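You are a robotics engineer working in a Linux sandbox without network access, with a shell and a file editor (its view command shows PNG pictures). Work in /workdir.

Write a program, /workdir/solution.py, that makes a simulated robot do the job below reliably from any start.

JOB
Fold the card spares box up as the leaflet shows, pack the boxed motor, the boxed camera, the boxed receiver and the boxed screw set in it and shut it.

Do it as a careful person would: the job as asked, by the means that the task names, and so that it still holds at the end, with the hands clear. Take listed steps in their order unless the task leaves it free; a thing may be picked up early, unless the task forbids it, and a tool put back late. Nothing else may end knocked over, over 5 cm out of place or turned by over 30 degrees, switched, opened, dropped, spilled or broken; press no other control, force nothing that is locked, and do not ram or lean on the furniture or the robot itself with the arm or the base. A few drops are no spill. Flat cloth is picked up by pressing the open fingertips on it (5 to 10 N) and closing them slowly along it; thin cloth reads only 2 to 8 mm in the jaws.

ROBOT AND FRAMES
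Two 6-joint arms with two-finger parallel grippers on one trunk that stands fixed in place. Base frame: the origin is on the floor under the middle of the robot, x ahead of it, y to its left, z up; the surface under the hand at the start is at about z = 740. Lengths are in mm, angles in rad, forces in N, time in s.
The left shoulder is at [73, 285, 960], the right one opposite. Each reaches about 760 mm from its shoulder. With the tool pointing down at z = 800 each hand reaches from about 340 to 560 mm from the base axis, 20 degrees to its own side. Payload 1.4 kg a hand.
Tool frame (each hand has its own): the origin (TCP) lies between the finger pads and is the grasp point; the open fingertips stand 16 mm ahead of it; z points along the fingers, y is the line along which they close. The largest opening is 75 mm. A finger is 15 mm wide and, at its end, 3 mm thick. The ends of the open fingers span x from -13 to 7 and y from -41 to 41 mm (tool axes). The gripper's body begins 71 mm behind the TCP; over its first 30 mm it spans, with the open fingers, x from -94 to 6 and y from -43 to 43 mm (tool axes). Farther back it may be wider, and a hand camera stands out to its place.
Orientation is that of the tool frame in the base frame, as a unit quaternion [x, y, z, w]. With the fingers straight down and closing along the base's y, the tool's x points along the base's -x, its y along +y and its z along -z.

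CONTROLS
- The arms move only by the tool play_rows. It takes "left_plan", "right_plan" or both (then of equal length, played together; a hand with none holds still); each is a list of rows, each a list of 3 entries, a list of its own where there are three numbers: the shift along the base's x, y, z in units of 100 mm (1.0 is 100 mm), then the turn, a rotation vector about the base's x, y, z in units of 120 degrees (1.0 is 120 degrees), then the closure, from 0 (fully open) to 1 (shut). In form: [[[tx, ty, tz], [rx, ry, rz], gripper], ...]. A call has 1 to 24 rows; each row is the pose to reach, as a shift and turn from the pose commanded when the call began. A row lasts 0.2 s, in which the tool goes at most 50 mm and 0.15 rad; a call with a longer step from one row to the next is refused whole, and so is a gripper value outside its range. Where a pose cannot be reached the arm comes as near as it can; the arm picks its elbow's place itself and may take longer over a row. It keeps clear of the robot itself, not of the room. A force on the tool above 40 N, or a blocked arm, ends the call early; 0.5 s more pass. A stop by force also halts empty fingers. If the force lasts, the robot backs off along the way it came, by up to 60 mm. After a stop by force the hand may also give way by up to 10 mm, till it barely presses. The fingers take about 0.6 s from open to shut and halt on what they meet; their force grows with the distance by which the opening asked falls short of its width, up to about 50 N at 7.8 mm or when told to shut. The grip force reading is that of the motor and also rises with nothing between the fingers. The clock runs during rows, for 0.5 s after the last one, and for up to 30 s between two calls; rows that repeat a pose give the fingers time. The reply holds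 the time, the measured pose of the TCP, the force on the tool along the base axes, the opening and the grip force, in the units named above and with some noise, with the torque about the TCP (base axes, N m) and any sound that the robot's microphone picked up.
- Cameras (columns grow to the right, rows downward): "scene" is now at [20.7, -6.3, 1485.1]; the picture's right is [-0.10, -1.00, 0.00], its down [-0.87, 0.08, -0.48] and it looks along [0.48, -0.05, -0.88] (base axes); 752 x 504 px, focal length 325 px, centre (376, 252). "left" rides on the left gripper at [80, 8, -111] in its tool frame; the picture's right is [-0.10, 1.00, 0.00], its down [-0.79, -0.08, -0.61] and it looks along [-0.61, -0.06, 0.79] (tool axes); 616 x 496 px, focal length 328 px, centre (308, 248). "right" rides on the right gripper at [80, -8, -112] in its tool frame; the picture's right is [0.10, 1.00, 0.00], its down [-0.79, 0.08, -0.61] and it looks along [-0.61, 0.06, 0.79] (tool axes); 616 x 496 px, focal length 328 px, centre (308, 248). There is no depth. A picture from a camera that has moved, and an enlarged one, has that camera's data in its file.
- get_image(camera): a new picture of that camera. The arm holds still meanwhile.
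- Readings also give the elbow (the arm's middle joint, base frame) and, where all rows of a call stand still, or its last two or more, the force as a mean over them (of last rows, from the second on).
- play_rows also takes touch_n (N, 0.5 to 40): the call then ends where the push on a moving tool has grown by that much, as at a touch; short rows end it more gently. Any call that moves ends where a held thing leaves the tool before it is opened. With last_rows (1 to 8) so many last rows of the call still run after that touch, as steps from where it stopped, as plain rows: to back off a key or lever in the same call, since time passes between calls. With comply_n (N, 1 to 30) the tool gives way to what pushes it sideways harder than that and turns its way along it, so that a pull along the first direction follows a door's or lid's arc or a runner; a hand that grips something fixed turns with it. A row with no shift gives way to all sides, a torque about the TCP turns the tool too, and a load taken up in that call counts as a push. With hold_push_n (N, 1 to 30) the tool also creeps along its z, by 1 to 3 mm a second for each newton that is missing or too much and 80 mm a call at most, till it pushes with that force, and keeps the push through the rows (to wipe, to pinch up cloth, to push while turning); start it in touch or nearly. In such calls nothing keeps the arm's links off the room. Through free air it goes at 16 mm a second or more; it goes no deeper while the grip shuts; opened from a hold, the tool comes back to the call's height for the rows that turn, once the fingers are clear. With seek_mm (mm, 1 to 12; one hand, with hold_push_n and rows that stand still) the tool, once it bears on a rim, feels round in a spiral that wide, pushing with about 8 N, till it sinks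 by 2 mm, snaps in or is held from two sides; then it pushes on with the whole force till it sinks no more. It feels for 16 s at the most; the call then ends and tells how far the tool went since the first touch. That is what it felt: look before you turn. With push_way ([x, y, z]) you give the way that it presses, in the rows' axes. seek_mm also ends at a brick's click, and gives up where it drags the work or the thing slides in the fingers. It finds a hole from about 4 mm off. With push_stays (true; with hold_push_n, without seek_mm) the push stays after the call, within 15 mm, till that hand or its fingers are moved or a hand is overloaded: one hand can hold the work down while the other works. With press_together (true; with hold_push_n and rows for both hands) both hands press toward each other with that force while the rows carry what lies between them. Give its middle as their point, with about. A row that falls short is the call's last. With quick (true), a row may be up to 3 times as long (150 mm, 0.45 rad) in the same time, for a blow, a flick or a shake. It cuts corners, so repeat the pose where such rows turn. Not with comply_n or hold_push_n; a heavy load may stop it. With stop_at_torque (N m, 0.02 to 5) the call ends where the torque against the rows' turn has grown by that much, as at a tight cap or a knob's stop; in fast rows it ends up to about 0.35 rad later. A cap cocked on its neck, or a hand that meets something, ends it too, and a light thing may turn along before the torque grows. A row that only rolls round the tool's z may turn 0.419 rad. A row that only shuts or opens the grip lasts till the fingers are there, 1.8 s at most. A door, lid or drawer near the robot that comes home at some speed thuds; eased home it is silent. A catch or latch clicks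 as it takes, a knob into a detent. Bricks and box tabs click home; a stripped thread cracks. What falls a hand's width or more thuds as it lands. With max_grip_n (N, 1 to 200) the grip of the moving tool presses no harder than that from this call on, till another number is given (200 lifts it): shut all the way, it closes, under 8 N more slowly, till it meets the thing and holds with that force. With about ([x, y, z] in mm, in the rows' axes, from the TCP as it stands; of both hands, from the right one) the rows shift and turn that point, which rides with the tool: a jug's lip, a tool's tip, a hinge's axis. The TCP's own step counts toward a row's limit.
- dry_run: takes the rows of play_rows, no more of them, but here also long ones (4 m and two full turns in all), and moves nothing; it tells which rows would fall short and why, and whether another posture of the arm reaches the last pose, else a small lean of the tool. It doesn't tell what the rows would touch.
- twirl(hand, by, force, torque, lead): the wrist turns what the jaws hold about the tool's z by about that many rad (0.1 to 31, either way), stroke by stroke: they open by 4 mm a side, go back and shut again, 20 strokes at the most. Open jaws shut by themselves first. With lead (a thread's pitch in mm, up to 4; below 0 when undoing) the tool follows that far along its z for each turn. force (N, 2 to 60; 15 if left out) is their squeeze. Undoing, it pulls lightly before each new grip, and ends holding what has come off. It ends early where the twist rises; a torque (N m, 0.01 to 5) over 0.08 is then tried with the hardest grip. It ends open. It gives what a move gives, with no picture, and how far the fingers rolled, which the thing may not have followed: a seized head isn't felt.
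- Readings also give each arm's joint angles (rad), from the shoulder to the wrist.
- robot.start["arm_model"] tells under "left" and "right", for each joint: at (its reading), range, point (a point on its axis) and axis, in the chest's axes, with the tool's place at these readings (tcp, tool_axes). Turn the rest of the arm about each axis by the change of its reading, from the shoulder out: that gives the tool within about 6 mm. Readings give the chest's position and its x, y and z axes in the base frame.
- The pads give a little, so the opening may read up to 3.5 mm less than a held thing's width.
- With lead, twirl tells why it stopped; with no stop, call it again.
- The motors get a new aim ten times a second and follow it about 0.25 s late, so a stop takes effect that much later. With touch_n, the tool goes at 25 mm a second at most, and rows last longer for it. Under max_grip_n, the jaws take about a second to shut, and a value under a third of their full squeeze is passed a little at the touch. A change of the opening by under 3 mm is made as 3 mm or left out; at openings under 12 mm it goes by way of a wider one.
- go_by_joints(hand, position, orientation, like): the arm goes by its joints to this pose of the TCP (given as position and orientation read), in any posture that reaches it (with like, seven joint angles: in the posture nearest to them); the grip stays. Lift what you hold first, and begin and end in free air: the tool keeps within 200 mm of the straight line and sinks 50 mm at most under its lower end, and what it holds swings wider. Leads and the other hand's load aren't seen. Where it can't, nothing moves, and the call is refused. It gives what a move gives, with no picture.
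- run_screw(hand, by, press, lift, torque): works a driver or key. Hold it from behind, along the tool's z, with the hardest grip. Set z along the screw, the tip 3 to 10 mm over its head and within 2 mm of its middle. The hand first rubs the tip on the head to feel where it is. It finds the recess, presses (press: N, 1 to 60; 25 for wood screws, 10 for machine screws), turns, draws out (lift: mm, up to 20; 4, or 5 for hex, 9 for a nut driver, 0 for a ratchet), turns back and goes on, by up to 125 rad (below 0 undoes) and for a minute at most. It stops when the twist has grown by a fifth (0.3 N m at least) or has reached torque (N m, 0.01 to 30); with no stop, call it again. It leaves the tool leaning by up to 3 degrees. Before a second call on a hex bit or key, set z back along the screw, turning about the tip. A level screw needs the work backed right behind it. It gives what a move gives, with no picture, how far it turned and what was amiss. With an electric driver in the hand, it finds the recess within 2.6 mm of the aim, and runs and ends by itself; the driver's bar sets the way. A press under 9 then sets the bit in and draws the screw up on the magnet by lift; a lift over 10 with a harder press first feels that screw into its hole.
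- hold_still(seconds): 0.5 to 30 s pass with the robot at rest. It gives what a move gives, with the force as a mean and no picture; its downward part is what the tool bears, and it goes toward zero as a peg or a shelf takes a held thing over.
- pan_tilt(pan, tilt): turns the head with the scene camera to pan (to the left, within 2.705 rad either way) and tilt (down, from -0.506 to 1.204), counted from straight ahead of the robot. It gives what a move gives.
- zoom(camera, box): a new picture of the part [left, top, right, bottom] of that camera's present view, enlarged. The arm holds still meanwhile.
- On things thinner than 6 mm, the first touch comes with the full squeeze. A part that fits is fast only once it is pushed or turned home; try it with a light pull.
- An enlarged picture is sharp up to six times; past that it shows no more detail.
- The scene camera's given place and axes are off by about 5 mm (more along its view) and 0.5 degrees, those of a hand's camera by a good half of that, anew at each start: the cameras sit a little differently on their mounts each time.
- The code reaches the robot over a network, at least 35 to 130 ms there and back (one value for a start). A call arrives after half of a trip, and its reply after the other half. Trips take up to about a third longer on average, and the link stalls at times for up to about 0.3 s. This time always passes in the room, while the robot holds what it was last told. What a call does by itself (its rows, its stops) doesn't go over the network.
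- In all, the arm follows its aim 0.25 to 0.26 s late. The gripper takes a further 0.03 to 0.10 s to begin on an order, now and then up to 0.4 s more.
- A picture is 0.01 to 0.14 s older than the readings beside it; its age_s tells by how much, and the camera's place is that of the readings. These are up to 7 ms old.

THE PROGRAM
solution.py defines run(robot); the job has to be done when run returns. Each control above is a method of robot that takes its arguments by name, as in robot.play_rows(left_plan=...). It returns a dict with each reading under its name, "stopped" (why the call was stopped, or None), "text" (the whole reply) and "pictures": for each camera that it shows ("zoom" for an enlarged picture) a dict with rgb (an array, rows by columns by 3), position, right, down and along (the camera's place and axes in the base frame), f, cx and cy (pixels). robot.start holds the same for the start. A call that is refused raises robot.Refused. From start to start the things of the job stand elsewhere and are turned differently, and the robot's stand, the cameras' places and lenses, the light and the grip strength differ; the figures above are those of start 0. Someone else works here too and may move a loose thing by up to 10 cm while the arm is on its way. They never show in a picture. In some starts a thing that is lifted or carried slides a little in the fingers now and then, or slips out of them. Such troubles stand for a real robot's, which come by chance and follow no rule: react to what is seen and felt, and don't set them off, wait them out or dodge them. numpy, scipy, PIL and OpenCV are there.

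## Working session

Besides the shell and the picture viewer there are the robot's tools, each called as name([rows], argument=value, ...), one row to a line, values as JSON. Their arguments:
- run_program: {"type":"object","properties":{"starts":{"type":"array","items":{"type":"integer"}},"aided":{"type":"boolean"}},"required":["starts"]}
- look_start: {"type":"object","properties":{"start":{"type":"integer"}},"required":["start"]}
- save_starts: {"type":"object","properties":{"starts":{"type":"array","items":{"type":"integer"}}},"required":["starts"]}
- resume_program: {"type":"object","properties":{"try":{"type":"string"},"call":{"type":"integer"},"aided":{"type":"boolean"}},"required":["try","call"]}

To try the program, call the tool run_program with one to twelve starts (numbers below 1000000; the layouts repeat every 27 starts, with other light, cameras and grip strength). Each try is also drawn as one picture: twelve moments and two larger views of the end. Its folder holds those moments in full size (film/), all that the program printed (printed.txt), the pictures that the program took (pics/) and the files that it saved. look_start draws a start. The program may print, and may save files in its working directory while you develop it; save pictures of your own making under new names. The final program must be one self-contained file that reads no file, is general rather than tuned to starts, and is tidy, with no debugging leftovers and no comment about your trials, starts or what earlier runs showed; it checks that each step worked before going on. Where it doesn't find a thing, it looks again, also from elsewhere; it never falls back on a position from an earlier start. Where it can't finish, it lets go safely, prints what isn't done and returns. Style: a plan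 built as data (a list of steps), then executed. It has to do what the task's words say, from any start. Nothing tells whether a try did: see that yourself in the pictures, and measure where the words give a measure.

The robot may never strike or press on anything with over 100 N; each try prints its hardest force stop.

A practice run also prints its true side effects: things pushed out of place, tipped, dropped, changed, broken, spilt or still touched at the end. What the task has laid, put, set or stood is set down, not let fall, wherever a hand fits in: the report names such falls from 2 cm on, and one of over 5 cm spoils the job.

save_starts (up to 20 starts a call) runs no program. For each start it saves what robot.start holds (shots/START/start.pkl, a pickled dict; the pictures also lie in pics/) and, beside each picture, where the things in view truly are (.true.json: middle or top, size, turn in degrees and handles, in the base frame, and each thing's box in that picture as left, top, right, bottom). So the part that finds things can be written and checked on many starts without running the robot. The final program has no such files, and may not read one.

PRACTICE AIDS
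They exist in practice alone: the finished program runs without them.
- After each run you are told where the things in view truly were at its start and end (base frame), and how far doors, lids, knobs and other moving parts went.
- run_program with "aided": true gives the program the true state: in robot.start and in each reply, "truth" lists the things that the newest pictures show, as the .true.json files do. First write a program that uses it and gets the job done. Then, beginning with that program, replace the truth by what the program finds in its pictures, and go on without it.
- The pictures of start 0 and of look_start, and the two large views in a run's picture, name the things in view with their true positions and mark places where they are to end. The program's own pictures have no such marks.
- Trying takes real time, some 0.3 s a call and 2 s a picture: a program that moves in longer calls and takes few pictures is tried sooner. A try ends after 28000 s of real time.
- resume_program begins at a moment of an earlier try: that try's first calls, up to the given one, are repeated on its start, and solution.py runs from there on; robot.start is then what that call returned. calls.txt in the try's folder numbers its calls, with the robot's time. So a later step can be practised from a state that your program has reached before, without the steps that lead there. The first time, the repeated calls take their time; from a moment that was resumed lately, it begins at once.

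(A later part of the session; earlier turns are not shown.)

```bash
cd /workdir; wc -l src/*.py dev/*.py; cat dev/go; ls runs | tail -5
```

```text
    66 src/10_math.py
   292 src/20_arm.py
   111 src/25_box.py
   158 src/30_vision.py
   201 src/35_track.py
   124 src/37_parts.py
   115 src/40_calib.py
    68 src/45_work.py
   436 src/50_fold.py
   332 src/55_lid.py
   110 src/60_pack.py
   157 src/70_plan.py
    53 dev/a1.py
    26 dev/a2.py
    27 dev/a3.py
    16 dev/a4.py
    15 dev/a5.py
    10 dev/a6.py
    15 dev/bx.py
    59 dev/dbg.py
    20 dev/ds.py
    14 dev/e1.py
    33 dev/e2.py
     3 dev/e3.py
     2 dev/e4.py
     5 dev/e5.py
     4 dev/e6.py
     4 dev/e7.py
     9 dev/e8.py
     3 dev/e9.py
    20 dev/kin.py
   117 dev/lib.py
    16 dev/low.py
    21 dev/m.py
    26 dev/off.py
     7 dev/p.py
    59 dev/plan.py
     8 dev/q.py
    44 dev/scan.py
   132 dev/smoke.py
    15 dev/tr.py
    18 dev/u1.py
    42 dev/util.py
    30 dev/v.py
    36 dev/v1.py
     8 dev/v2.py
    23 dev/v3.py
    35 dev/w1.py
    40 dev/w2.py
    70 dev/x.py
  3255 total
#!/bin/bash
# go EXP [RUN TAG]...: build with helpers and smoke test (LAY="0 2 10" for layouts)
cd /workdir; cat dev/x.py dev/p.py $1 > /tmp/e.py; shift; dev/b.sh /tmp/e.py "$@" && python3 dev/smoke.py $LAY
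070_start20
070_start21
070_start22
070_start25
070_start9
```

```bash
cd /workdir; export OMP_NUM_THREADS=1 OPENBLAS_NUM_THREADS=1; cat dev/x.py dev/p.py dev/e3.py dev/e6.py dev/e7.py dev/b.sh; (time V=1 A=shut B=shut LAY="0 9 20 11" dev/go dev/e6.py) 2>&1 | tail -40
```

```text
SMOKE = False; SEE = False
def truth_pose(T, n):
    b = T['card spares box']; hd = rad(b['yaw'] + 90)
    for k in ('front wall', 'back wall'):
        if k in T and T[k]['n'] == n:
            a = T[k]['axis']; h = np.arctan2(a[1], a[0]) + np.pi / 2; h += np.pi * np.round((hd - h) / np.pi); hd = (hd + 2 * h) / 3; break
    return vec(*b['centre'][:2]), hd
def tname(k): return k.replace('lid wing', 'wing').replace('lid flap', 'tuck').replace('lid tuck', 'tuck')
ABBR = {k: {'inner wall': 'in', 'wall top': 'top', 'front wall': 'F', 'back wall': 'B', 'left side': 'L', 'right side': 'R', 'lid': 'lid', 'tuck': 'tk'}.get(k) or ''.join(w[0] for w in k.split()) for k in FLAPS}
class Dev(Work):
    """logs the estimate against the truth"""
    def __init__(s, rig, st):
        s.rig = rig; s.box = s.seen = s.tray = s.grasp = s.off = None; s.slip, s.parts, s.finished = np.zeros(3), {}, set()
        s.turn = 0.; s.pivot = vec(364, 94); s.step = ''
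        if st:
            s.box = s.seen = Box(st['middle'], st['angle'], {k: st['folds'][k] for k in FLAPS}, st.get('pitch', 0.))
            for k in ('grasp', 'turn', 'pivot', 'off', 'slip', 'finished'):
                if k in st: setattr(s, k, st[k])
            if 'finished' not in st and s.box.folds['wall top'] > 65: s.finished.add('click')
            s.parts = {k: Part(*v) for k, v in st.get('parts', {}).items()}
            s.tray = Tray(st['tray'], st['tray_heading'])
    def mine(s, p): return s.pivot + s.off + rz(s.turn)[:2, :2] @ (vec(*p[:2]) - s.pivot)
    def mark(s, tag):
        s.step = tag
        if s.box and s.tray: mark(s.rig, tag, middle=s.box.middle, angle=s.box.heading, folds=s.box.folds, pitch=s.box.pitch, off=s.off, grasp=s.grasp, turn=s.turn, pivot=s.pivot, tray=s.tray.middle, tray_heading=s.tray.heading, slip=s.slip, finished=s.finished, parts={k: tuple(v) for k, v in s.parts.items()})
    def loc(s, h):
        p, R = s.rig.arm[h].pose(); b = s.box; z = b.R.T @ R[:, 2]
        return '%s %s l%.0f,%.0f o%.1f F%s' % (h[0].upper(), np.round(b.R.T @ (p - b.at(0, 0, 0))).astype(int), deg(np.arctan2(-z[0], -z[2])), deg(np.arctan2(-z[1], -z[2])), s.rig.arm[h].width, np.round(b.R.T @ s.rig.arm[h].force).astype(int))
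    def note(s, tag): SPY.expected = s.box; SPY.tag = tag; SPY.step = s.step
    def see(s, tag=''):
        if SMOKE: return
        hands = ' '.join(s.loc(h) for h in HANDS if s.rig.arm[h].pose()[0][2] < 960)
        if SEE is True or SEE and any(k in s.step for k in SEE):
            s.note(tag); s.rig.overview([box_corners(s.box)[0] + d for d in (vec(30, 30, 0), vec(-30, -30, 0))]); SPY.show('  ' + tag); _OUT[-1] += ' | ' + hands
        else: dbg('    .', SPY.n, tag, hands)
    def still_there(s, name):
        if SMOKE: return True
        s.note('peek ' + name); ok = Work.still_there(s, name)
        if not ok: dbg('   MOVED?', name, 'true shift', s.mine(SPY.T[name]['centre']) - s.parts[name].middle if s.off is not None else '')
        return ok
    def look(s, held=False, others=None):
        if SMOKE: s.seen = s.box; return
        if s.off is None and 'card spares box' in SPY.T:
            s.pivot, hd = truth_pose(SPY.T, SPY.T['card spares box']['n']); s.off = s.box.middle - s.pivot; s.turn = s.box.heading - hd; t = SPY.T['order tray']
            dbg('blank', s.box.middle, float(deg(s.box.heading)), 'off', s.off, float(deg(s.turn)), 'tray', s.tray.middle, s.tray.middle - s.mine(t['centre']))
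        s.note('held' if held else 'look'); n0 = len(SPY.cams); s.match = 0.
        try: Work.look(s, held, others)
        finally:
            T = SPY.T; b = s.box; true = None; line = ''
            if s.off is not None:
                t = T['card spares box']; m, hd = truth_pose(T, SPY.n); hd += s.turn
                fresh = {tname(k): t['now'] for k, t in T.items() if 'now' in t and t['n'] == SPY.n}
                pitch = deg(np.arcsin(np.clip((t['centre'][2] - 741.3) / 78, -1, 1))); pitch = max(pitch, 0) if t['tilt'] > 1 and held else 0
                true = Box(s.mine(m) + 78 * (1 - np.cos(rad(pitch))) * vec(np.cos(hd), np.sin(hd)), hd, {**b.folds, **fresh}, pitch)
                SPY.cams[n0]['truth'] = (true.middle, true.heading, true.folds, true.pitch, set(fresh))
                e = b.numbers() - true.numbers(); line = 'err %.0f,%.0f,%.1f ' % tuple(e[:3]) + ('p%.0f/%.0f ' % (b.pitch, true.pitch)) * held
            dbg(SPY.n, 'HELD' if held else 'LOOK', '%d,%d,%d' % tuple(b.numbers()[:3]), 'm%.2f' % s.match + '*' * (len(SPY.cams) - n0 - 1), line +
                ' '.join('%s=%.0f' % (ABBR[k], (true or b).folds[k]) + ('(%.0f!)' % b.folds[k] if true and abs(true.folds[k] - b.folds[k]) > (12 if k in FRONT[1:] else 5) else '') for k in FLAPS))
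    def sight(s, names, view=None):
        if SMOKE:
            for k in names:
                t = SMOKE.T[k]; l, w, h = PARTS[k].size
                if k not in s.finished: s.parts[k] = Part(vec(*t['centre'][:2]), rad(t['yaw'] + 90), (w, l, h))
            return True
        s.note('sight'); ok = Work.sight(s, names, view); k = names[0]; line = ''
        if ok:
            p = s.parts[k]; line = 'uv %s hd %.0f size %s' % ((p.middle - s.box.middle) @ s.box.R[:2, :2], deg(p.heading - s.box.heading), p.size)
            if s.off is not None and k in SPY.T: t = SPY.T[k]; line += ' err %s %.0f z %d tilt %d' % (p.middle - s.mine(t['centre']), (deg(p.heading - s.turn) - t['yaw'] + 45) % 90 - 45, t['centre'][2], t['tilt'])
        dbg('   sight', k, ok, '%.2f' % s.score * (len(names) == 1), line)
        return ok
def part(first='', last=None):
    names = [s.name for s in PLAN]; a = [i for i, n in enumerate(names) if first in n][0]; b = [i for i, n in enumerate(names) if last in n][0] if last else 99
    return PLAN[a:b + 1]
def go(w, first='', last=None, tries=3):
    global TRIES; TRIES = tries; plan = part(first, last)
    if SMOKE: plan = [s._replace(check=lambda w: 0, spare=np.inf) for s in plan]
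    left = execute(w, plan); dbg('LEFT', [s.name for s in left[:1]]); w.mark('end'); return not left
SEE = ['shut', 'leant', 'low', 'lay the lid']
def experiment(rig, st):
    go(Dev(rig, st))
def experiment(rig, st):
    import os
    w = Dev(rig, st); go(w, 'find', 'find'); w.box = Box(*w.place(os.environ.get('P', 'packing')), {**w.box.folds, **LOCKED, 'back wall': 43, 'tuck': 56, 'left wing': 88, 'right wing': 88, 'left back ear': 90, 'right back ear': 90})
    go(w, os.environ['A'], os.environ['B'])
def experiment(rig, st):
    import os
    w = Dev(rig, st); go(w, 'find', 'find'); w.finished |= set(PARTS); w.box = Box(*w.place('shutting'), {**w.box.folds, **LOCKED, 'back wall': 50, 'lid': float(os.environ.get('LID', 40)), 'tuck': 56, 'left wing': 88, 'right wing': 88, 'left back ear': 90, 'right back ear': 90})
    execute(w, [s._replace(check=lambda w: 0, spare=np.inf) for s in PLAN[-2].mending])
#!/bin/bash
# b.sh EXP.py [RUN TAG]...
cd /workdir; e=$1; shift
{ cat src/*.py dev/dbg.py
python3 - "$@" <<'P'
import pickle,zlib,base64,glob,sys
A=[a for a in sys.argv[1:] if a]; S=[]
for run,tag in zip(A[::2],A[1::2]):
    r=(glob.glob('runs/'+run) or sorted(glob.glob('runs/%s*'%run)))[-1]; s=dict(pickle.load(open(r+'/log.pkl','rb'))['states'][tag],tag=tag)
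    S.append(base64.b64encode(zlib.compress(pickle.dumps(s))).decode()); print('resume',r[5:],s['n'],file=sys.stderr)
print('STATES = %r; STATE = STATES[0] if STATES else None'%S)
P
cat $e; } > solution.py
python3 -c "import solution"
plate right aim take_box:5<bring_box:7<lean_lid:2 9:2 0:3 (2) wrist
plate right aim take_box:6<bring_box:7<lean_lid:2 9:2 0:3 (2) wrist
hands lower_lid:24<shut_lid:7 0:14 11:14 20:14 9:14 (4) finger/body
hands aim tuck_in:17<shut_lid:9 0:13 20:15 (2) finger/finger
hands aim tuck_in:27<shut_lid:9 11:2 0:3 9:3 20:4 (4) finger/finger
limit left j3 lower_lid:25<shut_lid:7 11:1 (1) [407.  73. 849.]
limit left j3 lower_lid:26<shut_lid:7 11:2 (1) [408.  72. 843.]
smoke done 38 calls 390 rows

real	0m4.847s
user	0m6.738s
sys	0m0.380s
```

```bash
cd /workdir; cat src/55_lid.py src/70_plan.py
```

```text
# A lid that stays farther over than this by itself has its tuck in.
AJAR = 155.0
LID_HELD = 62.0
LOWERED = [{"lid": LID_HELD + more} for more in (-10, 2, 8)]


def firm_ear(work, hand):
    """Hook a back ear forward and squeeze it against its side, so that it stays clear of the back wall."""
    rig, box, s = work.rig, work.box, SIDE[hand]
    spot = box.at(-35, -50 * s, CARD)
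    holder = standing(rig.arm[OTHER[hand]], spot, box.R @ (-s * Y), 25)
    press_down(rig, {OTHER[hand]: contact(spot, holder, (0, 0, 0), 0.0)}, 17)
    lean = max(5.0, 1.25 * reaching_lean(rig.arm[hand], box.at(110, 96 * s, 0)))
    R = box.R @ ry(-rad(lean)) @ frame(-Z, -X)

    def jaws(u, opening):
        return box.at(u + 6 + 31 * np.tan(rad(lean)), 96.5 * s, 14), R, opening

    approach(rig, {hand: jaws(104, 58.0)})
    rig.move({hand: [jaws(42, 58.0)]}, 50, rest=1)
    rig.move({hand: [jaws(42, 13.0)]}, rest=5)
    work.see("ear")
    rig.move({hand: [jaws(42, 58.0), jaws(42, 58.0), jaws(85, 58.0)]}, 60)
    let_up(rig, HANDS, 60)
    work.box = box.folded(hand + " back ear", 88)


def handle(work, box, push=0.0):
    """The right hand's pose on the front wall.

    work.grasp is its place along the wall, its lean and its height; work.slip how far it was seen to be off that.
    """
    along, lean, height = work.grasp
    box = box.moved(box.middle + box.R[:2, :2] @ work.slip[:2], box.heading + work.slip[2])
    return box.at(-73, along, height), box.placing("base")[0] @ rx(rad(lean)) @ frame(-Z, -Y), 0.0, -push * Z


def take_box(work, grasp):
    rig, work.slip = work.rig, np.zeros(3)
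    work.grasp = (*grasp[:2], 37) if work.finished & set(PARTS) else grasp
    pose = (*handle(work, work.box)[:2], 40.0)
    approach(rig, {"right": lifted(pose, 58 - work.grasp[2])})
    rig.move({"right": [pose]}, 50)
    rig.move({"right": [(*pose[:2], 0.0)]}, rest=4)
    check_grip(rig, "right", "front wall", 5.0, 13.0)


def carry_box(work, place, pitch=0.0):
    path = way_to(work.box, *work.place(place))
    work.box = path[-1].pitched(pitch)
    work.rig.move({"right": [lifted(handle(work, box.pitched(2)), 3) for box in path] + [handle(work, work.box, 4)]}, 50, rest=2)


def leave_box(work, place=None):
    park(work.rig, ["left"])
    if place:
        carry_box(work, place)
    let_go(work, "right", 40.0, 30)


def bring_box(work, grasp, place, pitch=0.0):
    """Take the box by its front wall, carry it to a place and see that it has got there."""
    work.grasp, work.slip = grasp, np.zeros(3)
    if slack(work.rig.arm["right"].joints(*handle(work, work.box)[:2])) < 0.05:
        take_box(work, (-12, 30, 17))
        leave_box(work, "middle")
        work.look()
    take_box(work, grasp)
    for _ in range(2):
        carry_box(work, place, pitch)
        meant = work.box
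        work.look(held=True)
        work.slip += vec(*(meant.middle - work.box.middle) @ work.box.R[:2, :2], meant.heading - work.box.heading)
        if nearness(work.box, *work.place(place)) >= 0:
            break


def take_flap(work, panel, grip, slope, width=38.0):
    """Pinch a flap with the left hand; the closing jaws bend it up to slope."""
    rig, box = work.rig, work.box
    along, radius, skew, side = grip
    start, depth = box.folds[panel], width - radius
    slope = max(slope, start + 20)
    _, out, _, normal = box.folded(panel, slope).crease(panel)
    R = box.folded(panel, slope).pinch(panel, *grip)[1]

    def jaws(angle, opening=None, back=0.0):
        edge = box.folded(panel, angle).pinch(panel, along, width + back, skew, side)[0]
        opening = depth * np.tan(rad(slope - angle)) + CARD if opening is None else opening
        return edge - depth * out + (opening - CARD) / 2 * normal, R, opening

    approach(rig, {"left": jaws(start, 46.0, 32)}, max(SAFE_HEIGHT, jaws(start)[0][2] + 25))
    rig.move({"left": [jaws(start, 46.0, 2)]}, 40, rest=1)
    work.see("under " + panel)
    midway = jaws((start + slope) / 2)
    rig.move({"left": [(*midway[:2], 34.0)]}, 30, rest=1)
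    rig.move({"left": [(*midway[:2], 0.0)]}, rest=5)
    check_grip(rig, "left", panel)
    work.box = box.folded(panel, slope)


def bend(work, panel, grip, *stages):
    """Lead the pinched flap through stages of (its own angle, the back wall's, the lid's); the right hand lays the box flat."""
    box = work.box
    knots = np.array([(box.folds[panel], box.folds["back wall"], box.folds["lid"], box.pitch), *[(*s, 0) for s in stages]], float)
    steps = np.concatenate([np.linspace(a, b, 2 + int(np.abs(b - a).max() / 8)) for a, b in zip(knots, knots[1:])])
    boxes = [box.folded(panel, a).folded("back wall", b).folded("lid", c).pitched(d) for a, b, c, d in steps]
    work.rig.move({"left": [(*b.pinch(panel, *grip), 0.0, b.crease("lid")[1] - 2 * Z * (b.folds["back wall"] < 6)) for b in boxes],
                   "right": [handle(work, b, 5) for b in boxes]}, 70, rest=2)
    work.box = boxes[-1]


def raise_lid(work, place, pitch, edge, then=None):
    """With the box tipped, put a finger under the lid's left edge; level the box and push back wall and lid upright."""
    bring_box(work, (-42, 41, 17), place, max(0.0, pitch - work.box.folds["back wall"] / 3))
    rig, box = work.rig, work.box

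    def pin(there, force, gap=0.0):
        slope = rad(there.pitch + there.folds["back wall"] + there.folds["lid"])
        point = there.at(190, edge, -gap, "lid")
        R = box.R @ rz(rad(14)) @ rx(-rad(np.interp(point[2] - TABLE, (55, 80), (43, 48)))) @ frame(-Z, -Y)
        normal = there.crease("lid")[3]
        spot = (FINGER_EDGE, 6.5 * min(1, 2 * slope) * np.sign(R[:, 1] @ -box.R[:, 0]), -30)
        return contact(point, R, spot, 0.0, force * normal)

    def state(pitch, back, lid):
        return box.pitched(pitch).folded("back wall", back).folded("lid", lid)

    under = pin(box, 0, 14)
    approach(rig, {"left": (under[0] + 37 * box.R[:, 1], *under[1:3])}, under[0][2] + 60)
    rig.move({"left": [under]}, 40)
    work.see("under")
    back, lid = box.folds["back wall"], box.folds["lid"]
    stages = [(box, 0.3), (state(box.pitch / 2, back / 2 + 14, lid + 2), 2.9), (state(0, max(32, back + box.pitch), lid + 3), 2.6)]
    rig.move({"left": [pin(*stage) for stage in stages], "right": [handle(work, b, 5) for b, _ in stages]}, 30)
    work.see("32")
    rig.move({"left": [pin(state(0, back, lid + 3), 2.3) for back in (45, 60, 75, 90)] + [pin(state(0, 90, 22), 3.5)]}, 60, rest=2)
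    work.see("upright")
    rig.wait(5)
    rig.move({"left": [pin(state(0, back, 10), force) for back, force in ((80, 1), (65, 0.5), (48, 0), (35, 0))]}, 60)
    pose = rig.goal("left")
    rig.move({"left": [(pose[0] + 37 * box.R[:, 1], *pose[1:3])]}, 80)
    work.box = state(0, 43, lid + 1)
    leave_box(work, then)


def fold_flap(work, panel, grasp, grip, slope, end, times, stays, then=None):
    folds = work.box.folds
    bring_box(work, grasp, panel, 0.46 * max(0.0, 14 - folds["back wall"] - 0.6 * folds["lid"]))
    take_flap(work, panel, grip, slope)
    work.see("taken")
    bend(work, panel, grip, (80, 3, 1))
    for _ in range(times):
        bend(work, panel, grip, (100, 2, 0), (end, 2, 0))
        if times > 1:
            work.rig.wait(10)
    work.see("far")
    bend(work, panel, grip, (100, 3, 1), (stays, 8, 3))
    let_go(work, "left", 36.0, 24)
    leave_box(work, then)


def touching(box, panel, u, v, R, gap=0.0):
    """Where the shut fingertips are over (u, v) of a panel's outer face when some part of the fingers touches it."""
    turn, _ = box.placing(panel)
    hull = np.array([(x, y * (3 + 0.12 * z + 0.0016 * z * z), -z) for z in range(0, 60, 3) for x in (6, -6 - 0.93 * z)
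                     for y in (-1, 1)], float) @ R.T @ turn
    outline = np.array(PANELS[panel][3], np.float32)
    over = [cv2.pointPolygonTest(outline, (u + du, v + dv), False) >= 0 for du, dv, _ in hull]
    return box.at(u, v, -hull[over, 2].max() - gap, panel)


def lid_angle(work):
    return work.box.folds["back wall"] + work.box.folds["lid"]


def lid_at(box, lid, tuck=None):
    return box.folded("back wall", 90).folded("lid", lid).folded("tuck", box.folds["tuck"] if tuck is None else tuck)


def lean_lid(work):
    """Hold the box by its front wall and push the back wall upright and the lid a third of the way over."""
    bring_box(work, (-60, 56, 37), "shutting")
    rig, box = work.rig, work.box
    back, lid = box.folds["back wall"], box.folds["lid"]
    outmost, end = np.interp(lid, (8, 25), (248, 185)), max(30, lid + 14)

    def pin(back, lid, force=0.0, down=0.0, gap=0.0):
        there, total = box.folded("back wall", back).folded("lid", lid), back + lid
        lean, spot = np.interp(total, (40, 60, 95, 148), (44, 48, 48, 33)), np.interp(back, (48, 88), (218, outmost))
        R = box.R @ rz(rad(np.interp(total, (80, 112), (14, 0)))) @ rx(-rad(lean)) @ frame(-Z, -Y)
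        _, out, _, normal = there.crease("lid")
        return touching(there, "lid", spot, np.interp(total, (70, 105), (68, 45)), R, gap), R, 0.0, force * normal - down * out

    behind = pin(back, lid, gap=12)
    approach(rig, {"left": (behind[0] + 50 * box.R[:, 1], *behind[1:3])}, behind[0][2] + 50)
    rig.move({"left": [behind]}, 50)
    rig.move({"left": [pin(back, lid, 0.2), pin(60, lid + 2, 0.8), pin(75, lid + 4, 1.2), pin(90, lid + 5, 1.7),
                       pin(90, end - 9, 2.3, 0.5), pin(90, end, 2.0, 1.2)]}, 50, rest=1)
    work.finished.add("closing")
    work.see("120")
    let_go(work, "right", 24.0, 45)
    work.box = lid_at(box, end - 2)


def on_lid(box, lid, down, forward=0.0, rise=0.0):
    """The left hand's open fingertips on the lid, one at its crease: the hand's slope sets the lid's."""
    there = lid_at(box, lid)
    R = there.placing("lid")[0] @ ry(np.pi) @ rx(-rad(np.interp(lid, (62, 80), (37, 30)))) @ frame(-Z, Y)
    return contact(there.at(168.5, 4, 0, "lid") + rise * Z, R, (FINGER_EDGE, 0, 0), FULL_OPENING, box.R @ vec(-forward, 0, -down))


def lower_lid(work):
    """The right hand draws the lid down with a fingertip on either side of its edge; then the left one holds it there."""
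    rig, box = work.rig, work.box
    start = lid_angle(work) - 90

    def astride(lid, force=0.0, gap=0.0):
        back = np.interp(lid - start, (0, 20), (box.folds["back wall"], 90))
        there = box.folded("back wall", back).folded("lid", lid + 90 - back)
        turn = box.R @ ry(-rad(np.interp(lid, (28, 66), (-2, 9))))
        half = np.interp(lid - start, (5, 15), (15, 11))
        point = there.at(np.interp(lid, (28, 55), (265, 259)) + half, -34, 0, "tuck") + half * turn[:, 0] + gap * Z
        return contact(point, turn @ rx(rad(44)) @ frame(-Z, -Y), (FINGER_EDGE, 0, 0), 2 * half, force * there.crease("tuck")[3])

    approach(rig, {"right": astride(start, 0, 22)[:3]}, astride(start, 0, 26)[0][2])
    work.see("above")
    rig.move({"right": [astride(start), astride(start + 5, 1.5)]}, 30, rest=1)
    work.see("astride")
    rig.move({"left": [lifted(drawn_back(rig.goal("left"), 25), 15)]}, 60)
    rig.move({"right": [astride(lid, 1.5) for lid in np.linspace(start + 5, LID_HELD - 4, 5)]}, 40)
    work.see("alone")
    work.box = lid_at(box, LID_HELD - 4)
    work.look(held=True, others=LOWERED)
    box = box.moved(work.box.middle, work.box.heading)
    rig.move({"right": [astride(LID_HELD - 4, 1.5)]}, 30)
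    rig.travel({"left": lifted(on_lid(box, 80, 0), 90)})
    rig.move({"left": [on_lid(box, LID_HELD, 0, rise=18)]}, 80)
    rig.move({"left": [on_lid(box, LID_HELD, force) for force in (0, 0, 1.5, 3, 4.5)]}, 30, rest=1)
    work.see("backed")
    rig.move({"right": [astride(LID_HELD - 4, 0, 16)]}, 40)
    work.box = lid_at(box, LID_HELD)
    work.see("held")


def tuck_in(work):
    """Lead the tuck's edge in over the front wall with the flat of a finger, and shut the lid past it."""
    rig, box = work.rig, work.box
    rise = np.clip((rig.arm["left"].pose()[0] - on_lid(box, LID_HELD, 0)[0])[2], -4, 5)
    arc = [(-98, 85, 0, 0), (-88, 84, 0, 0.3), (-83, 77, 3, 1.8), (-77, 71.5, 7, 2.8), (-70, 67.5, 11, 3.7), (-62, 65, 15, 4.8)]

    def paddle(u, w, lean, push, lift=0.0):
        R = box.R @ ry(-rad(lean)) @ rx(rad(38)) @ frame(-Z, -Y)
        return box.at(u, 8, w), R, 0.0, box.R @ vec(push, 0, lift)

    def reached():
        return (rig.arm["right"].pose()[0] - box.at(0, 0, 0)) @ box.R[:, 0]

    rig.move({"right": [paddle(-100, 118, 0, 0), paddle(-104, 92, 0, 0)]}, 50)
    work.see("before")
    for extra in (1.0, 1.3, 1.6):
        try:
            rig.move({"left": [on_lid(box, LID_HELD, 4.5 + 0.5 * extra * push, 0.8 * extra * push, rise) for *_, push in arc],
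                      "right": [paddle(u, w, lean, extra * push) for u, w, lean, push in arc]}, 20, rest=2)
        except Stopped:
            pass
        work.see("sweep")
        if reached() > -68:
            break
        rig.move({"left": [on_lid(box, LID_HELD, 6, 1, rise)], "right": [paddle(-100, 72, 4, 0)]}, 40)
    else:
        raise Failed("the tuck did not go in behind the front wall")
    rig.move({"left": [on_lid(box, 68, 9, 5, rise / 2), on_lid(box, 76, 14, 6), on_lid(box, 83, 18, 5)],
              "right": [paddle(-63, 62, 17, 5.2, 1), paddle(-65, 60, 20, 5.5, 1.9), paddle(-70, 58, 23, 4.5, 1.6)]}, 15, rest=2)
    work.see("in")
    free = paddle(-82, 64, 25, 0)
    rig.move({"left": [on_lid(box, 83, 18, 1), on_lid(box, 83, 18)], "right": [free, drawn_back(free, 30)]}, 30)
    work.see("off")


def press_lid(work):
    rig, box = work.rig, work.box
    rig.move({"left": [on_lid(box, 89, 18)]}, 15, rest=2)
    work.see("home")
    rig.wait(15)
    let_up(rig, HANDS, 80)
    work.box = lid_at(box, 92, 85)


def lay_lid_back(work):
    """Push the lid back down to the table, which takes the bend out of its crease."""
    bring_box(work, (-60, 56, 37), "second raise")
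    rig, box = work.rig, work.box

    def finger(back, lid, gap=0.0):
        there = box.folded("back wall", back).folded("lid", lid)
        R = box.R @ ry(-rad(np.interp(back + lid, (10, 100), (25, 60)))) @ frame(-Z, Y)
        return there.at(175, 45, CARD + gap, "lid"), R, 0.0, -1.5 * there.crease("lid")[3] * (gap == 0)

    back, lid = box.folds["back wall"], box.folds["lid"]
    before = finger(back, lid, 12)
    approach(rig, {"left": drawn_back(before, 70)})
    rig.move({"left": [before]}, 60)
    rig.move({"left": [finger(back * share, lid) for share in np.linspace(1, 0, 5)] + [finger(0, 6)]}, 40, rest=5)
    work.see("back")
    let_up(rig, ["left"], 90)
    work.box = box.folded("back wall", 4).folded("lid", 8)
    leave_box(work)


def press_home(work):
    """Press on the front wall over both tabs, which seats them fully."""
    rig, box = work.rig, work.box
    press_down(rig, {hand: (box.at(-73, 62 * s, 49), box.R @ rx(-s * rad(29)) @ frame(-Z, s * Y), 6.0) for hand, s in SIDE.items()}, 20)
    rig.wait(3)
    work.see("pressed")
    let_up(rig, HANDS, 60)


def shut_lid(work):
    if lid_angle(work) > AJAR:
        approach(work.rig, {"left": on_lid(work.box, 85, 0, rise=25)})
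    else:
        lean_lid(work)
        work.look(held=True)
        work.mark("leant")
        lower_lid(work)
        work.mark("low")
        tuck_in(work)
    press_lid(work)


# ---------------------------------------------------------------- the plan

def places(tray):
    """Where each part of the job is done: the box's middle and its heading."""
    ahead, near, side = tray.middle[0] + 50, tray.middle[0] - 92, tray.left_rim()

    def fixed(x, y, heading):
        return vec(x, y), rad(heading)

    def turned(x, y, turn):
        """The heading counts from the left arm's line of reach."""
        return vec(x, y), np.arctan2(y - 300, x - 60) + rad(turn)

    return {
        "flat": fixed(np.clip(ahead, 360, 395), side + 168, -8),
        "one side up": turned(np.clip(ahead, 365, 395), max(side + 218, 135), 15),
        "folding": fixed(388, side + 150, -8),
        "first raise": fixed(max(near, 368), side + 137, -4),
        "tuck": turned(max(near, 325), side + 155, 85),
        "right wing": turned(max(near, 352), 248, -2),
        "left wing": turned(max(near, 350), max(side + 180, 135), 24),
        "second raise": fixed(max(near, 355), side + 145, -8),
        "packing": fixed(max(near, 340), side + 145, -15),
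        "shutting": turned(max(near, 358), side + 160, 35),
        "middle": turned(max(near, 345), side + 240, 15),
    }


# A check tells by how much (mm or degrees) the work is better than a step has to leave it.

def finished(thing):
    return lambda work: 0 if thing in work.finished else -np.inf


def lies_at(place):
    return lambda work: max(-LEEWAY, nearness(work.box, *work.place(place)))


def folded(panel, least):
    return lambda work: work.box.folds[panel] - least


def upright(work):
    return min(work.box.folds[hand + " side"] for hand in HANDS) - 80


def packed(name):
    """A part that fell into the box is taken up again and set down, if the fingers can get at it."""
    def check(work):
        return min(room(work.box, work.parts[name]), 0 if name in work.finished else -1) if work.sight([name]) else -np.inf
    return check


def shut(work):
    return lid_angle(work) - 172


def lid_straight(work):
    return 0 if lid_angle(work) > AJAR else 18 - work.box.folds["lid"]


# A step whose check gives spare or more beforehand is left out; mending lists what comes before a new try of it.
Step = namedtuple("Step", "name action arguments check spare mending", defaults=(np.inf, ()))
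TRIES, LEEWAY = 3, 6.0

LID_FLAPS = [
    Step("fold the tuck in", fold_flap, ("tuck", (-12, 30, 17), (58, 20, -40, -1), 25, 108, 1, 62, "middle"), folded("tuck", 45), 0),
    Step("fold the right wing in", fold_flap, ("right wing", (-58, 56, 36), (22, 20, 20, 1), 50, 150, 2, 88), folded("right wing", 81), 0),
    Step("fold the left wing in", fold_flap, ("left wing", (-40, 38, 17), (0, 20, -28, -1), 50, 150, 2, 88), folded("left wing", 81), 0),
    Step("stand the lid up again", raise_lid, ("second raise", 13, 93.2, "packing"), folded("back wall", 30), 0),
]

LID_MENDING = [
    Step("seat the front wall", press_home, (), finished("click")),
    Step("lay the lid back", lay_lid_back, (), lid_straight, 0),
    *LID_FLAPS,
]

PLAN = [
    Step("find the blank and the tray", survey, (), finished("survey")),
    Step("lay the blank straight", lay_blank, (), lies_at("flat"), 0),
    Step("fold the left side up", fold_side, ("left side", "one side up"), folded("left side", 72)),
    Step("fold the right side up", fold_side, ("right side", "folding"), folded("right side", 72)),
    Step("fold the left front ear in", fold_ear, ("left", "front"), folded("left front ear", 58)),
    Step("fold the right front ear in", fold_ear, ("right", "front"), folded("right front ear", 58)),
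    Step("fold the left back ear in", fold_ear, ("left", "back"), folded("left back ear", 58)),
    Step("fold the right back ear in", fold_ear, ("right", "back"), folded("right back ear", 58)),
    Step("set the box back in place", set_back, ("folding",), lies_at("folding"), 0),
    Step("raise the front wall", raise_front, (), folded("front wall", 35)),
    Step("set the sides upright", straighten_sides, (), upright),
    Step("roll the inner wall over", roll_front, (), finished("click")),
    Step("firm the left back ear", firm_ear, ("left",), folded("left back ear", 81), 7),
    Step("firm the right back ear", firm_ear, ("right",), folded("right back ear", 81), 7),
    Step("raise the back wall and lid", raise_lid, ("first raise", 18, 129.8), folded("back wall", 30)),
    *LID_FLAPS,
    *[Step("pack the " + name, pack, (name,), packed(name)) for name in PARTS],
    Step("shut the lid", shut_lid, (), shut, mending=LID_MENDING),
    Step("press the front wall home", press_home, (), shut),
]


def retreat(rig):
    """Open both hands where they are, draw them back and park them."""
    for _ in range(3):
        try:
            for hand in HANDS:
                pose = rig.goal(hand)
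                if pose[0][2] < TABLE + 200:
                    if 1 < rig.arm[hand].width < 60 and rig.arm[hand].grip > 8:
                        pose = (*pose[:2], min(FULL_OPENING, rig.arm[hand].width + 22))
                    rig.move({hand: [pose[:3]] * 3 + [drawn_back(pose, 30), lifted(drawn_back(pose, 30), 60)]}, 60, max_grip_n=200)
            park(rig)
            return
        except Stopped:
            pass


def attempt(work, step):
    """Try a step once and look at the outcome; its check's result."""
    try:
        step.action(work, *step.arguments)
        park(work.rig)
    except (Failed, work.rig.robot.Refused) as trouble:
        print("%s: %s" % (step.name, trouble))
        dbg("FAILED", step.name, trouble)
        retreat(work.rig)
    try:
        if work.box:
            work.look()
        return step.check(work)
    except Failed as trouble:
        print("%s: %s" % (step.name, trouble))
        return -np.inf


def execute(work, plan):
    """Do the steps in order, each again while its check fails; returns those that are not done."""
    for index, step in enumerate(plan):
        if step.spare < np.inf and step.check(work) >= step.spare:
            continue
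        for count in range(TRIES):
            if count:
                execute(work, step.mending)
            work.mark(step.name + " %d" % count)
            result = attempt(work, step)
            if result >= 0:
                break
        if result < -LEEWAY:
            return plan[index:]
    return []


def run(robot):
    left = execute(Work(robot), PLAN)
    print("Not done: " + "; ".join(step.name for step in left) if left else "The box is folded, packed and shut.")
```

```bash
cd /workdir; export OMP_NUM_THREADS=1 OPENBLAS_NUM_THREADS=1; (LAY="0 9 20" dev/go dev/e7.py) 2>&1 | tail -12; (time LAY="0 9 20 19 11 4" dev/go dev/e3.py) 2>&1 | tail -60
```

```text
hands aim press_home 0:10 9:14 (2) finger/finger
lag right press_home 9:-132 20:-114 0:-112 (3) turn 25 j3 12
plate right aim fold_flap:right wing 9:-1 0:2 (2) pitchlink
hands fold_flap:left wing 20:1 9:2 0:14 (3) elbow/motor
parts right lay_lid_back 9:-9 20:-1 (2) 
hands aim fold_flap:left wing 9:-3 20:3 (2) elbow/motor
smoke done 119 calls 1287 rows
lag right fold_side:left side:one side up 19:-136 4:-135 9:-134 20:-129 0:-129 11:-127 (6) turn 21 j1 9
limit left j3 fold_side:right side:folding 0:-2 20:2 (2) [337. -37. 864.]
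plate right aim fold_ear:right front ear 4:5 0:6 (2) body
hands fold_ear:left back ear 4:12 9:15 0:16 (3) finger/body
lag right raise_front 19:-137 4:-136 9:-135 20:-134 11:-131 0:-128 (6) turn 21 j1 8
lag right roll_front 19:-137 4:-136 9:-136 20:-135 11:-133 0:-129 (6) turn 21 j3 8
lag left roll_front 0:-105 (1) turn 23 j3 12
plate right aim raise_lid:first raise 9:-1 0:-0 4:0 (3) wrist
plate right aim fold_flap:right wing 9:-2 0:1 4:3 (3) pitchlink
hands fold_flap:right wing 19:2 20:3 0:5 11:6 9:6 4:7 (6) cam/motor
plate right aim raise_lid:second raise 9:3 0:4 4:4 (3) wrist
plate right aim shut_lid 4:-1 9:2 0:3 (3) cam
hands shut_lid 19:14 0:14 11:14 20:14 4:14 9:14 (6) finger/body
hands aim shut_lid 11:2 4:3 19:3 0:3 9:3 20:4 (6) finger/finger
hands aim press_home 0:10 9:14 (2) finger/finger
lag right press_home 9:-132 4:-128 19:-121 11:-115 20:-114 0:-112 (6) turn 25 j3 12
lag right fold_ear:left front ear 4:-106 19:-105 9:-104 (3) turn 16 j1 7
hands aim fold_ear:left back ear 9:14 (1) finger/body
tub left raise_front 9:13 20:17 (2) motor
hands aim roll_front 9:11 (1) body/finger
lag right firm_ear 4:-116 9:-114 19:-113 20:-98 11:-95 (5) turn 19 j3 7
hands fold_flap:left wing 20:9 11:9 9:14 (3) elbow/motor
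hands aim fold_flap:left wing 9:11 20:13 (2) elbow/motor
parts left fold_side:right side:folding 4:4 19:5 (2) 
lag right fold_ear:left back ear 19:-97 (1) turn 14 j1 6
limit left j3 shut_lid 11:1 (1) [407.  73. 849.]
smoke done 381 calls 3992 rows

real	0m50.458s
user	1m30.436s
sys	0m0.317s
```

```bash
cd /workdir; cat src/45_work.py src/60_pack.py
```

```text
# ---------------------------------------------------------------- keeping track

class Work:
    """What is known of the things of the job, and the looks that keep it up to date.

    box is what the last move should have left, seen what the last look found.
    """

    def __init__(self, robot):
        self.rig = Rig(robot)
        self.box = self.seen = self.tray = self.grasp = None
        self.slip, self.parts, self.finished = np.zeros(3), {}, set()

    def place(self, name):
        return places(self.tray)[name]

    def view(self, points, margin):
        """These points and so much around them in a new scene picture, without what the robot hides."""
        camera = self.rig.overview([points + vec(x, y, 0) for x in (-margin, margin) for y in (-margin, margin)])
        return View(camera, points, margin, [PLATE, *(hull for arm in self.rig.arm.values() for hull in arm.hulls())])

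    def hand_view(self, points, margin):
        return View(self.rig.look("right"), points, margin, self.rig.arm["right"].hulls()[:1])

    def look(self, held=False, others=None):
        """Find the box and its folds: where they are expected, else all around."""
        known = {**(LOCKED if "click" in self.finished else {}), **(EARS_IN if "closing" in self.finished else {})}
        fixed = list(known) + ([] if held else ["pitch"])
        guesses = [Box(box.middle, box.heading, {**box.folds, **known}, box.pitch * held) for box in (self.box, self.seen)]
        others = others or (SPRUNG if "closing" in self.finished else [])

        def near(guess):
            view = self.view(np.vstack([box_corners(box.moved(guess.middle, guess.heading))[0] for box in guesses]), 40)
            starts = [guess] + [Box(guess.middle, guess.heading, {**guess.folds, **folds}, guess.pitch) for folds in others]
            fits = [Fit(view, start, fixed).solve() for start in starts]
            return min(fits, key=lambda fit: fit.cost(fit.x, 2) - 40 * (fit is fits[0]))

        fit = near(guesses[0])
        for guess in guesses:
            if fit.match() < 0.5:
                rough = Fit(self.view(box_corners(guess)[0], 140), guess, fixed)
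                rough.shift(range(-45, 46, 5), 136, 8)
                fit = max(fit, near(rough.box()), key=Fit.match)
        self.match = fit.match()
        if fit.match() < 0.25:
            raise Failed("the box is not to be seen")
        self.box = self.seen = fit.box()

    def sight(self, names, view=None):
        """Look for parts on and about the tray and in the box; tells whether the first of them was seen."""
        around = [self.tray.at(u, v, 0) for u in (-120, 120) for v in (-120, 120)]
        colours = Colours(view or self.view(np.array(around + [self.box.at(u, 70, 0) for u in (-40, 40)]), 60))
        found = []
        for name in names:
            score, part = colours.part(PARTS[name], self.parts.get(name))
            self.score = score
            if score > (0.75 if view else 0.96):
                self.parts[name] = part
                found.append(name)
        return names[0] in found

    def still_there(self, name):
        """Whether the right hand's camera sees a part where it is thought to be."""
        last = self.parts[name]
        _, part = Colours(self.hand_view(last.corners(), 100)).part(PARTS[name], last)
        return norm(part.middle - last.middle) < 12


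# ---------------------------------------------------------------- packing

# What the fingers have to keep clear of, as (u, v, length, width): the walls, and all behind the back ears.
WALLS = [(-73, 0, 8, 196), (0, 97, 150, 5), (0, -97, 150, 5), (170, 0, 200, 196)]


def leaning(part, away):
    return vec(*part.middle, PART_LEVEL + 10 + 0.25 * away), ry(rad(away)) @ rz(part.heading) @ rx(rad(28)) @ frame(-Z, -Y)


def jaws_on(work, part, opening, height=0.0):
    """The right hand's pose on a part; close to the robot's body it leans away from that."""
    away = next((away for away in range(0, 28, 2) if work.rig.arm["right"].body_gap(*leaning(part, away)) > BODY_ROOM), 28)
    return lifted((*leaning(part, away), opening), height)


def drawn_out(work, part):
    """The part slid so far from the robot's body that the jaws lie flat on it."""
    lack = BODY_ROOM + 1 - work.rig.arm["right"].body_gap(*leaning(part, 0))
    return part._replace(middle=part.middle + vec(max(0.0, lack), 0))


def obstacles(work, name):
    walls = [Part(work.box.at(u, v, 0)[:2], work.box.heading, (length, width, 48)) for u, v, length, width in WALLS]
    return walls + [part for other, part in work.parts.items() if other != name]


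def room(box, part):
    """How far a part lies within that stretch of the box's floor which the wings and the tuck leave free."""
    u, v, w = ((part.corners() - box.at(0, 0, 0)) @ box.R).T
    return min(u.min() + 55, 66 - u.max(), 80 - np.abs(v).max(), 46 - w.max())


def choose_grasp(work, name):
    """The part as the jaws should take it, and their opening."""
    arm, things = work.rig.arm["right"], obstacles(work, name)

    def merit(grasp):
        part, opening = grasp
        fingers = part.spots([side * (opening / 2 + out) for side in (-1, 1) for out in (0, 5)], np.linspace(-18, 12, 4))
        reach = min(slack(arm.joints(*jaws_on(work, part, 0, height)[:2])) for height in (0, 56))
        return (min(4, *(thing.gap(fingers) for thing in things)) + 200 * min(reach - 0.05, 0)
                - 2 * part.heading ** 2 + 0.15 * (opening - 1.5 * part.size[0]) - 10 * abs(jaws_on(work, part, 0)[1][2, 1]))

    sides = [work.parts[name].turned(quarters) for quarters in (-1, 0, 1)]
    best = max(((part, min(FULL_OPENING, part.size[0] + spare)) for part in sides for spare in (24, 12)), key=merit)
    if merit(best) < -10:
        raise Failed("the fingers cannot get at the " + name)
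    return best


def choose_place(work, name, size):
    """The part at its place in the box, or as near to that as the others leave room for it and the fingers."""
    box, things = work.box, obstacles(work, name)

    def placed(shift):
        return Part(box.at(*(PARTS[name].place + shift), 0)[:2], box.heading, size)

    def merit(shift):
        part = placed(shift)
        spots = part.spots(np.linspace(-1, 1, 5) * (size[0] / 2 + 11), np.linspace(-1, 1, 5) * size[1] / 2)
        return min(4, room(box, part) - 3, *(thing.gap(spots) for thing in things)) - 0.03 * norm(shift)

    return placed(max((vec(u, v) for u in range(-63, 64, 3) for v in range(-96, 97, 6)), key=merit))


def find_part(work, name):
    """Look for a part from the head, then from the right hand, over the tray and beside the box."""
    rig = work.rig
    if work.sight([name, *(other for other in PARTS if other != name)]):
        return
    for spot in (work.tray.at(0, 0, 0), work.box.at(-20, -90, 0)):
        pose = viewpoint(rig.arm["right"], spot, 95, 0, 0)
        if pose:
            rig.travel({"right": pose})
            if work.sight([name], work.hand_view(spot[None], 170)):
                return
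    raise Failed("the %s is not to be seen" % name)


def pack(work, name):
    """Carry a part low over the wall and set it down on the box's floor."""
    rig, box = work.rig, work.box
    for first in (True, False):
        find_part(work, name)
        part, opening = choose_grasp(work, name)
        approach(rig, {"right": jaws_on(work, part, opening, 40)}, TABLE + 90)
        if not first or work.still_there(name):
            break
        let_up(rig, ["right"], 60)
        park(rig, ["right"])
    rig.move({"right": [jaws_on(work, part, opening)]}, 40)
    rig.move({"right": [jaws_on(work, part, 0.0)]}, rest=7, max_grip_n=18)
    check_grip(rig, "right", name, 14, opening - 4)
    part = drawn_out(work, part)
    rig.move({"right": [jaws_on(work, part, 0.0, height) for height in (0, 0, 0, 8)]}, 25, rest=1)
    there = choose_place(work, name, part.size)
    way = [part, there]
    if room(box, part) < -25:
        way.insert(1, there._replace(middle=box.at(min((there.middle - box.middle) @ box.R[:2, 0], 10), -135, 0)[:2]))
    rig.move({"right": [jaws_on(work, stage, 0.0, 56) for stage in way]}, 100, rest=1)
    rig.move({"right": [jaws_on(work, there, 0.0, -3)]}, 35, rest=1)
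    check_grip(rig, "right", name, 14, opening - 4)
    opening = rig.arm["right"].width + 14
    rig.move({"right": [jaws_on(work, there, opening, -3)]}, rest=3, max_grip_n=200)
    work.parts[name] = there
    work.finished.add(name)
    rig.move({"right": [jaws_on(work, there, opening, 67)]}, 80)
```

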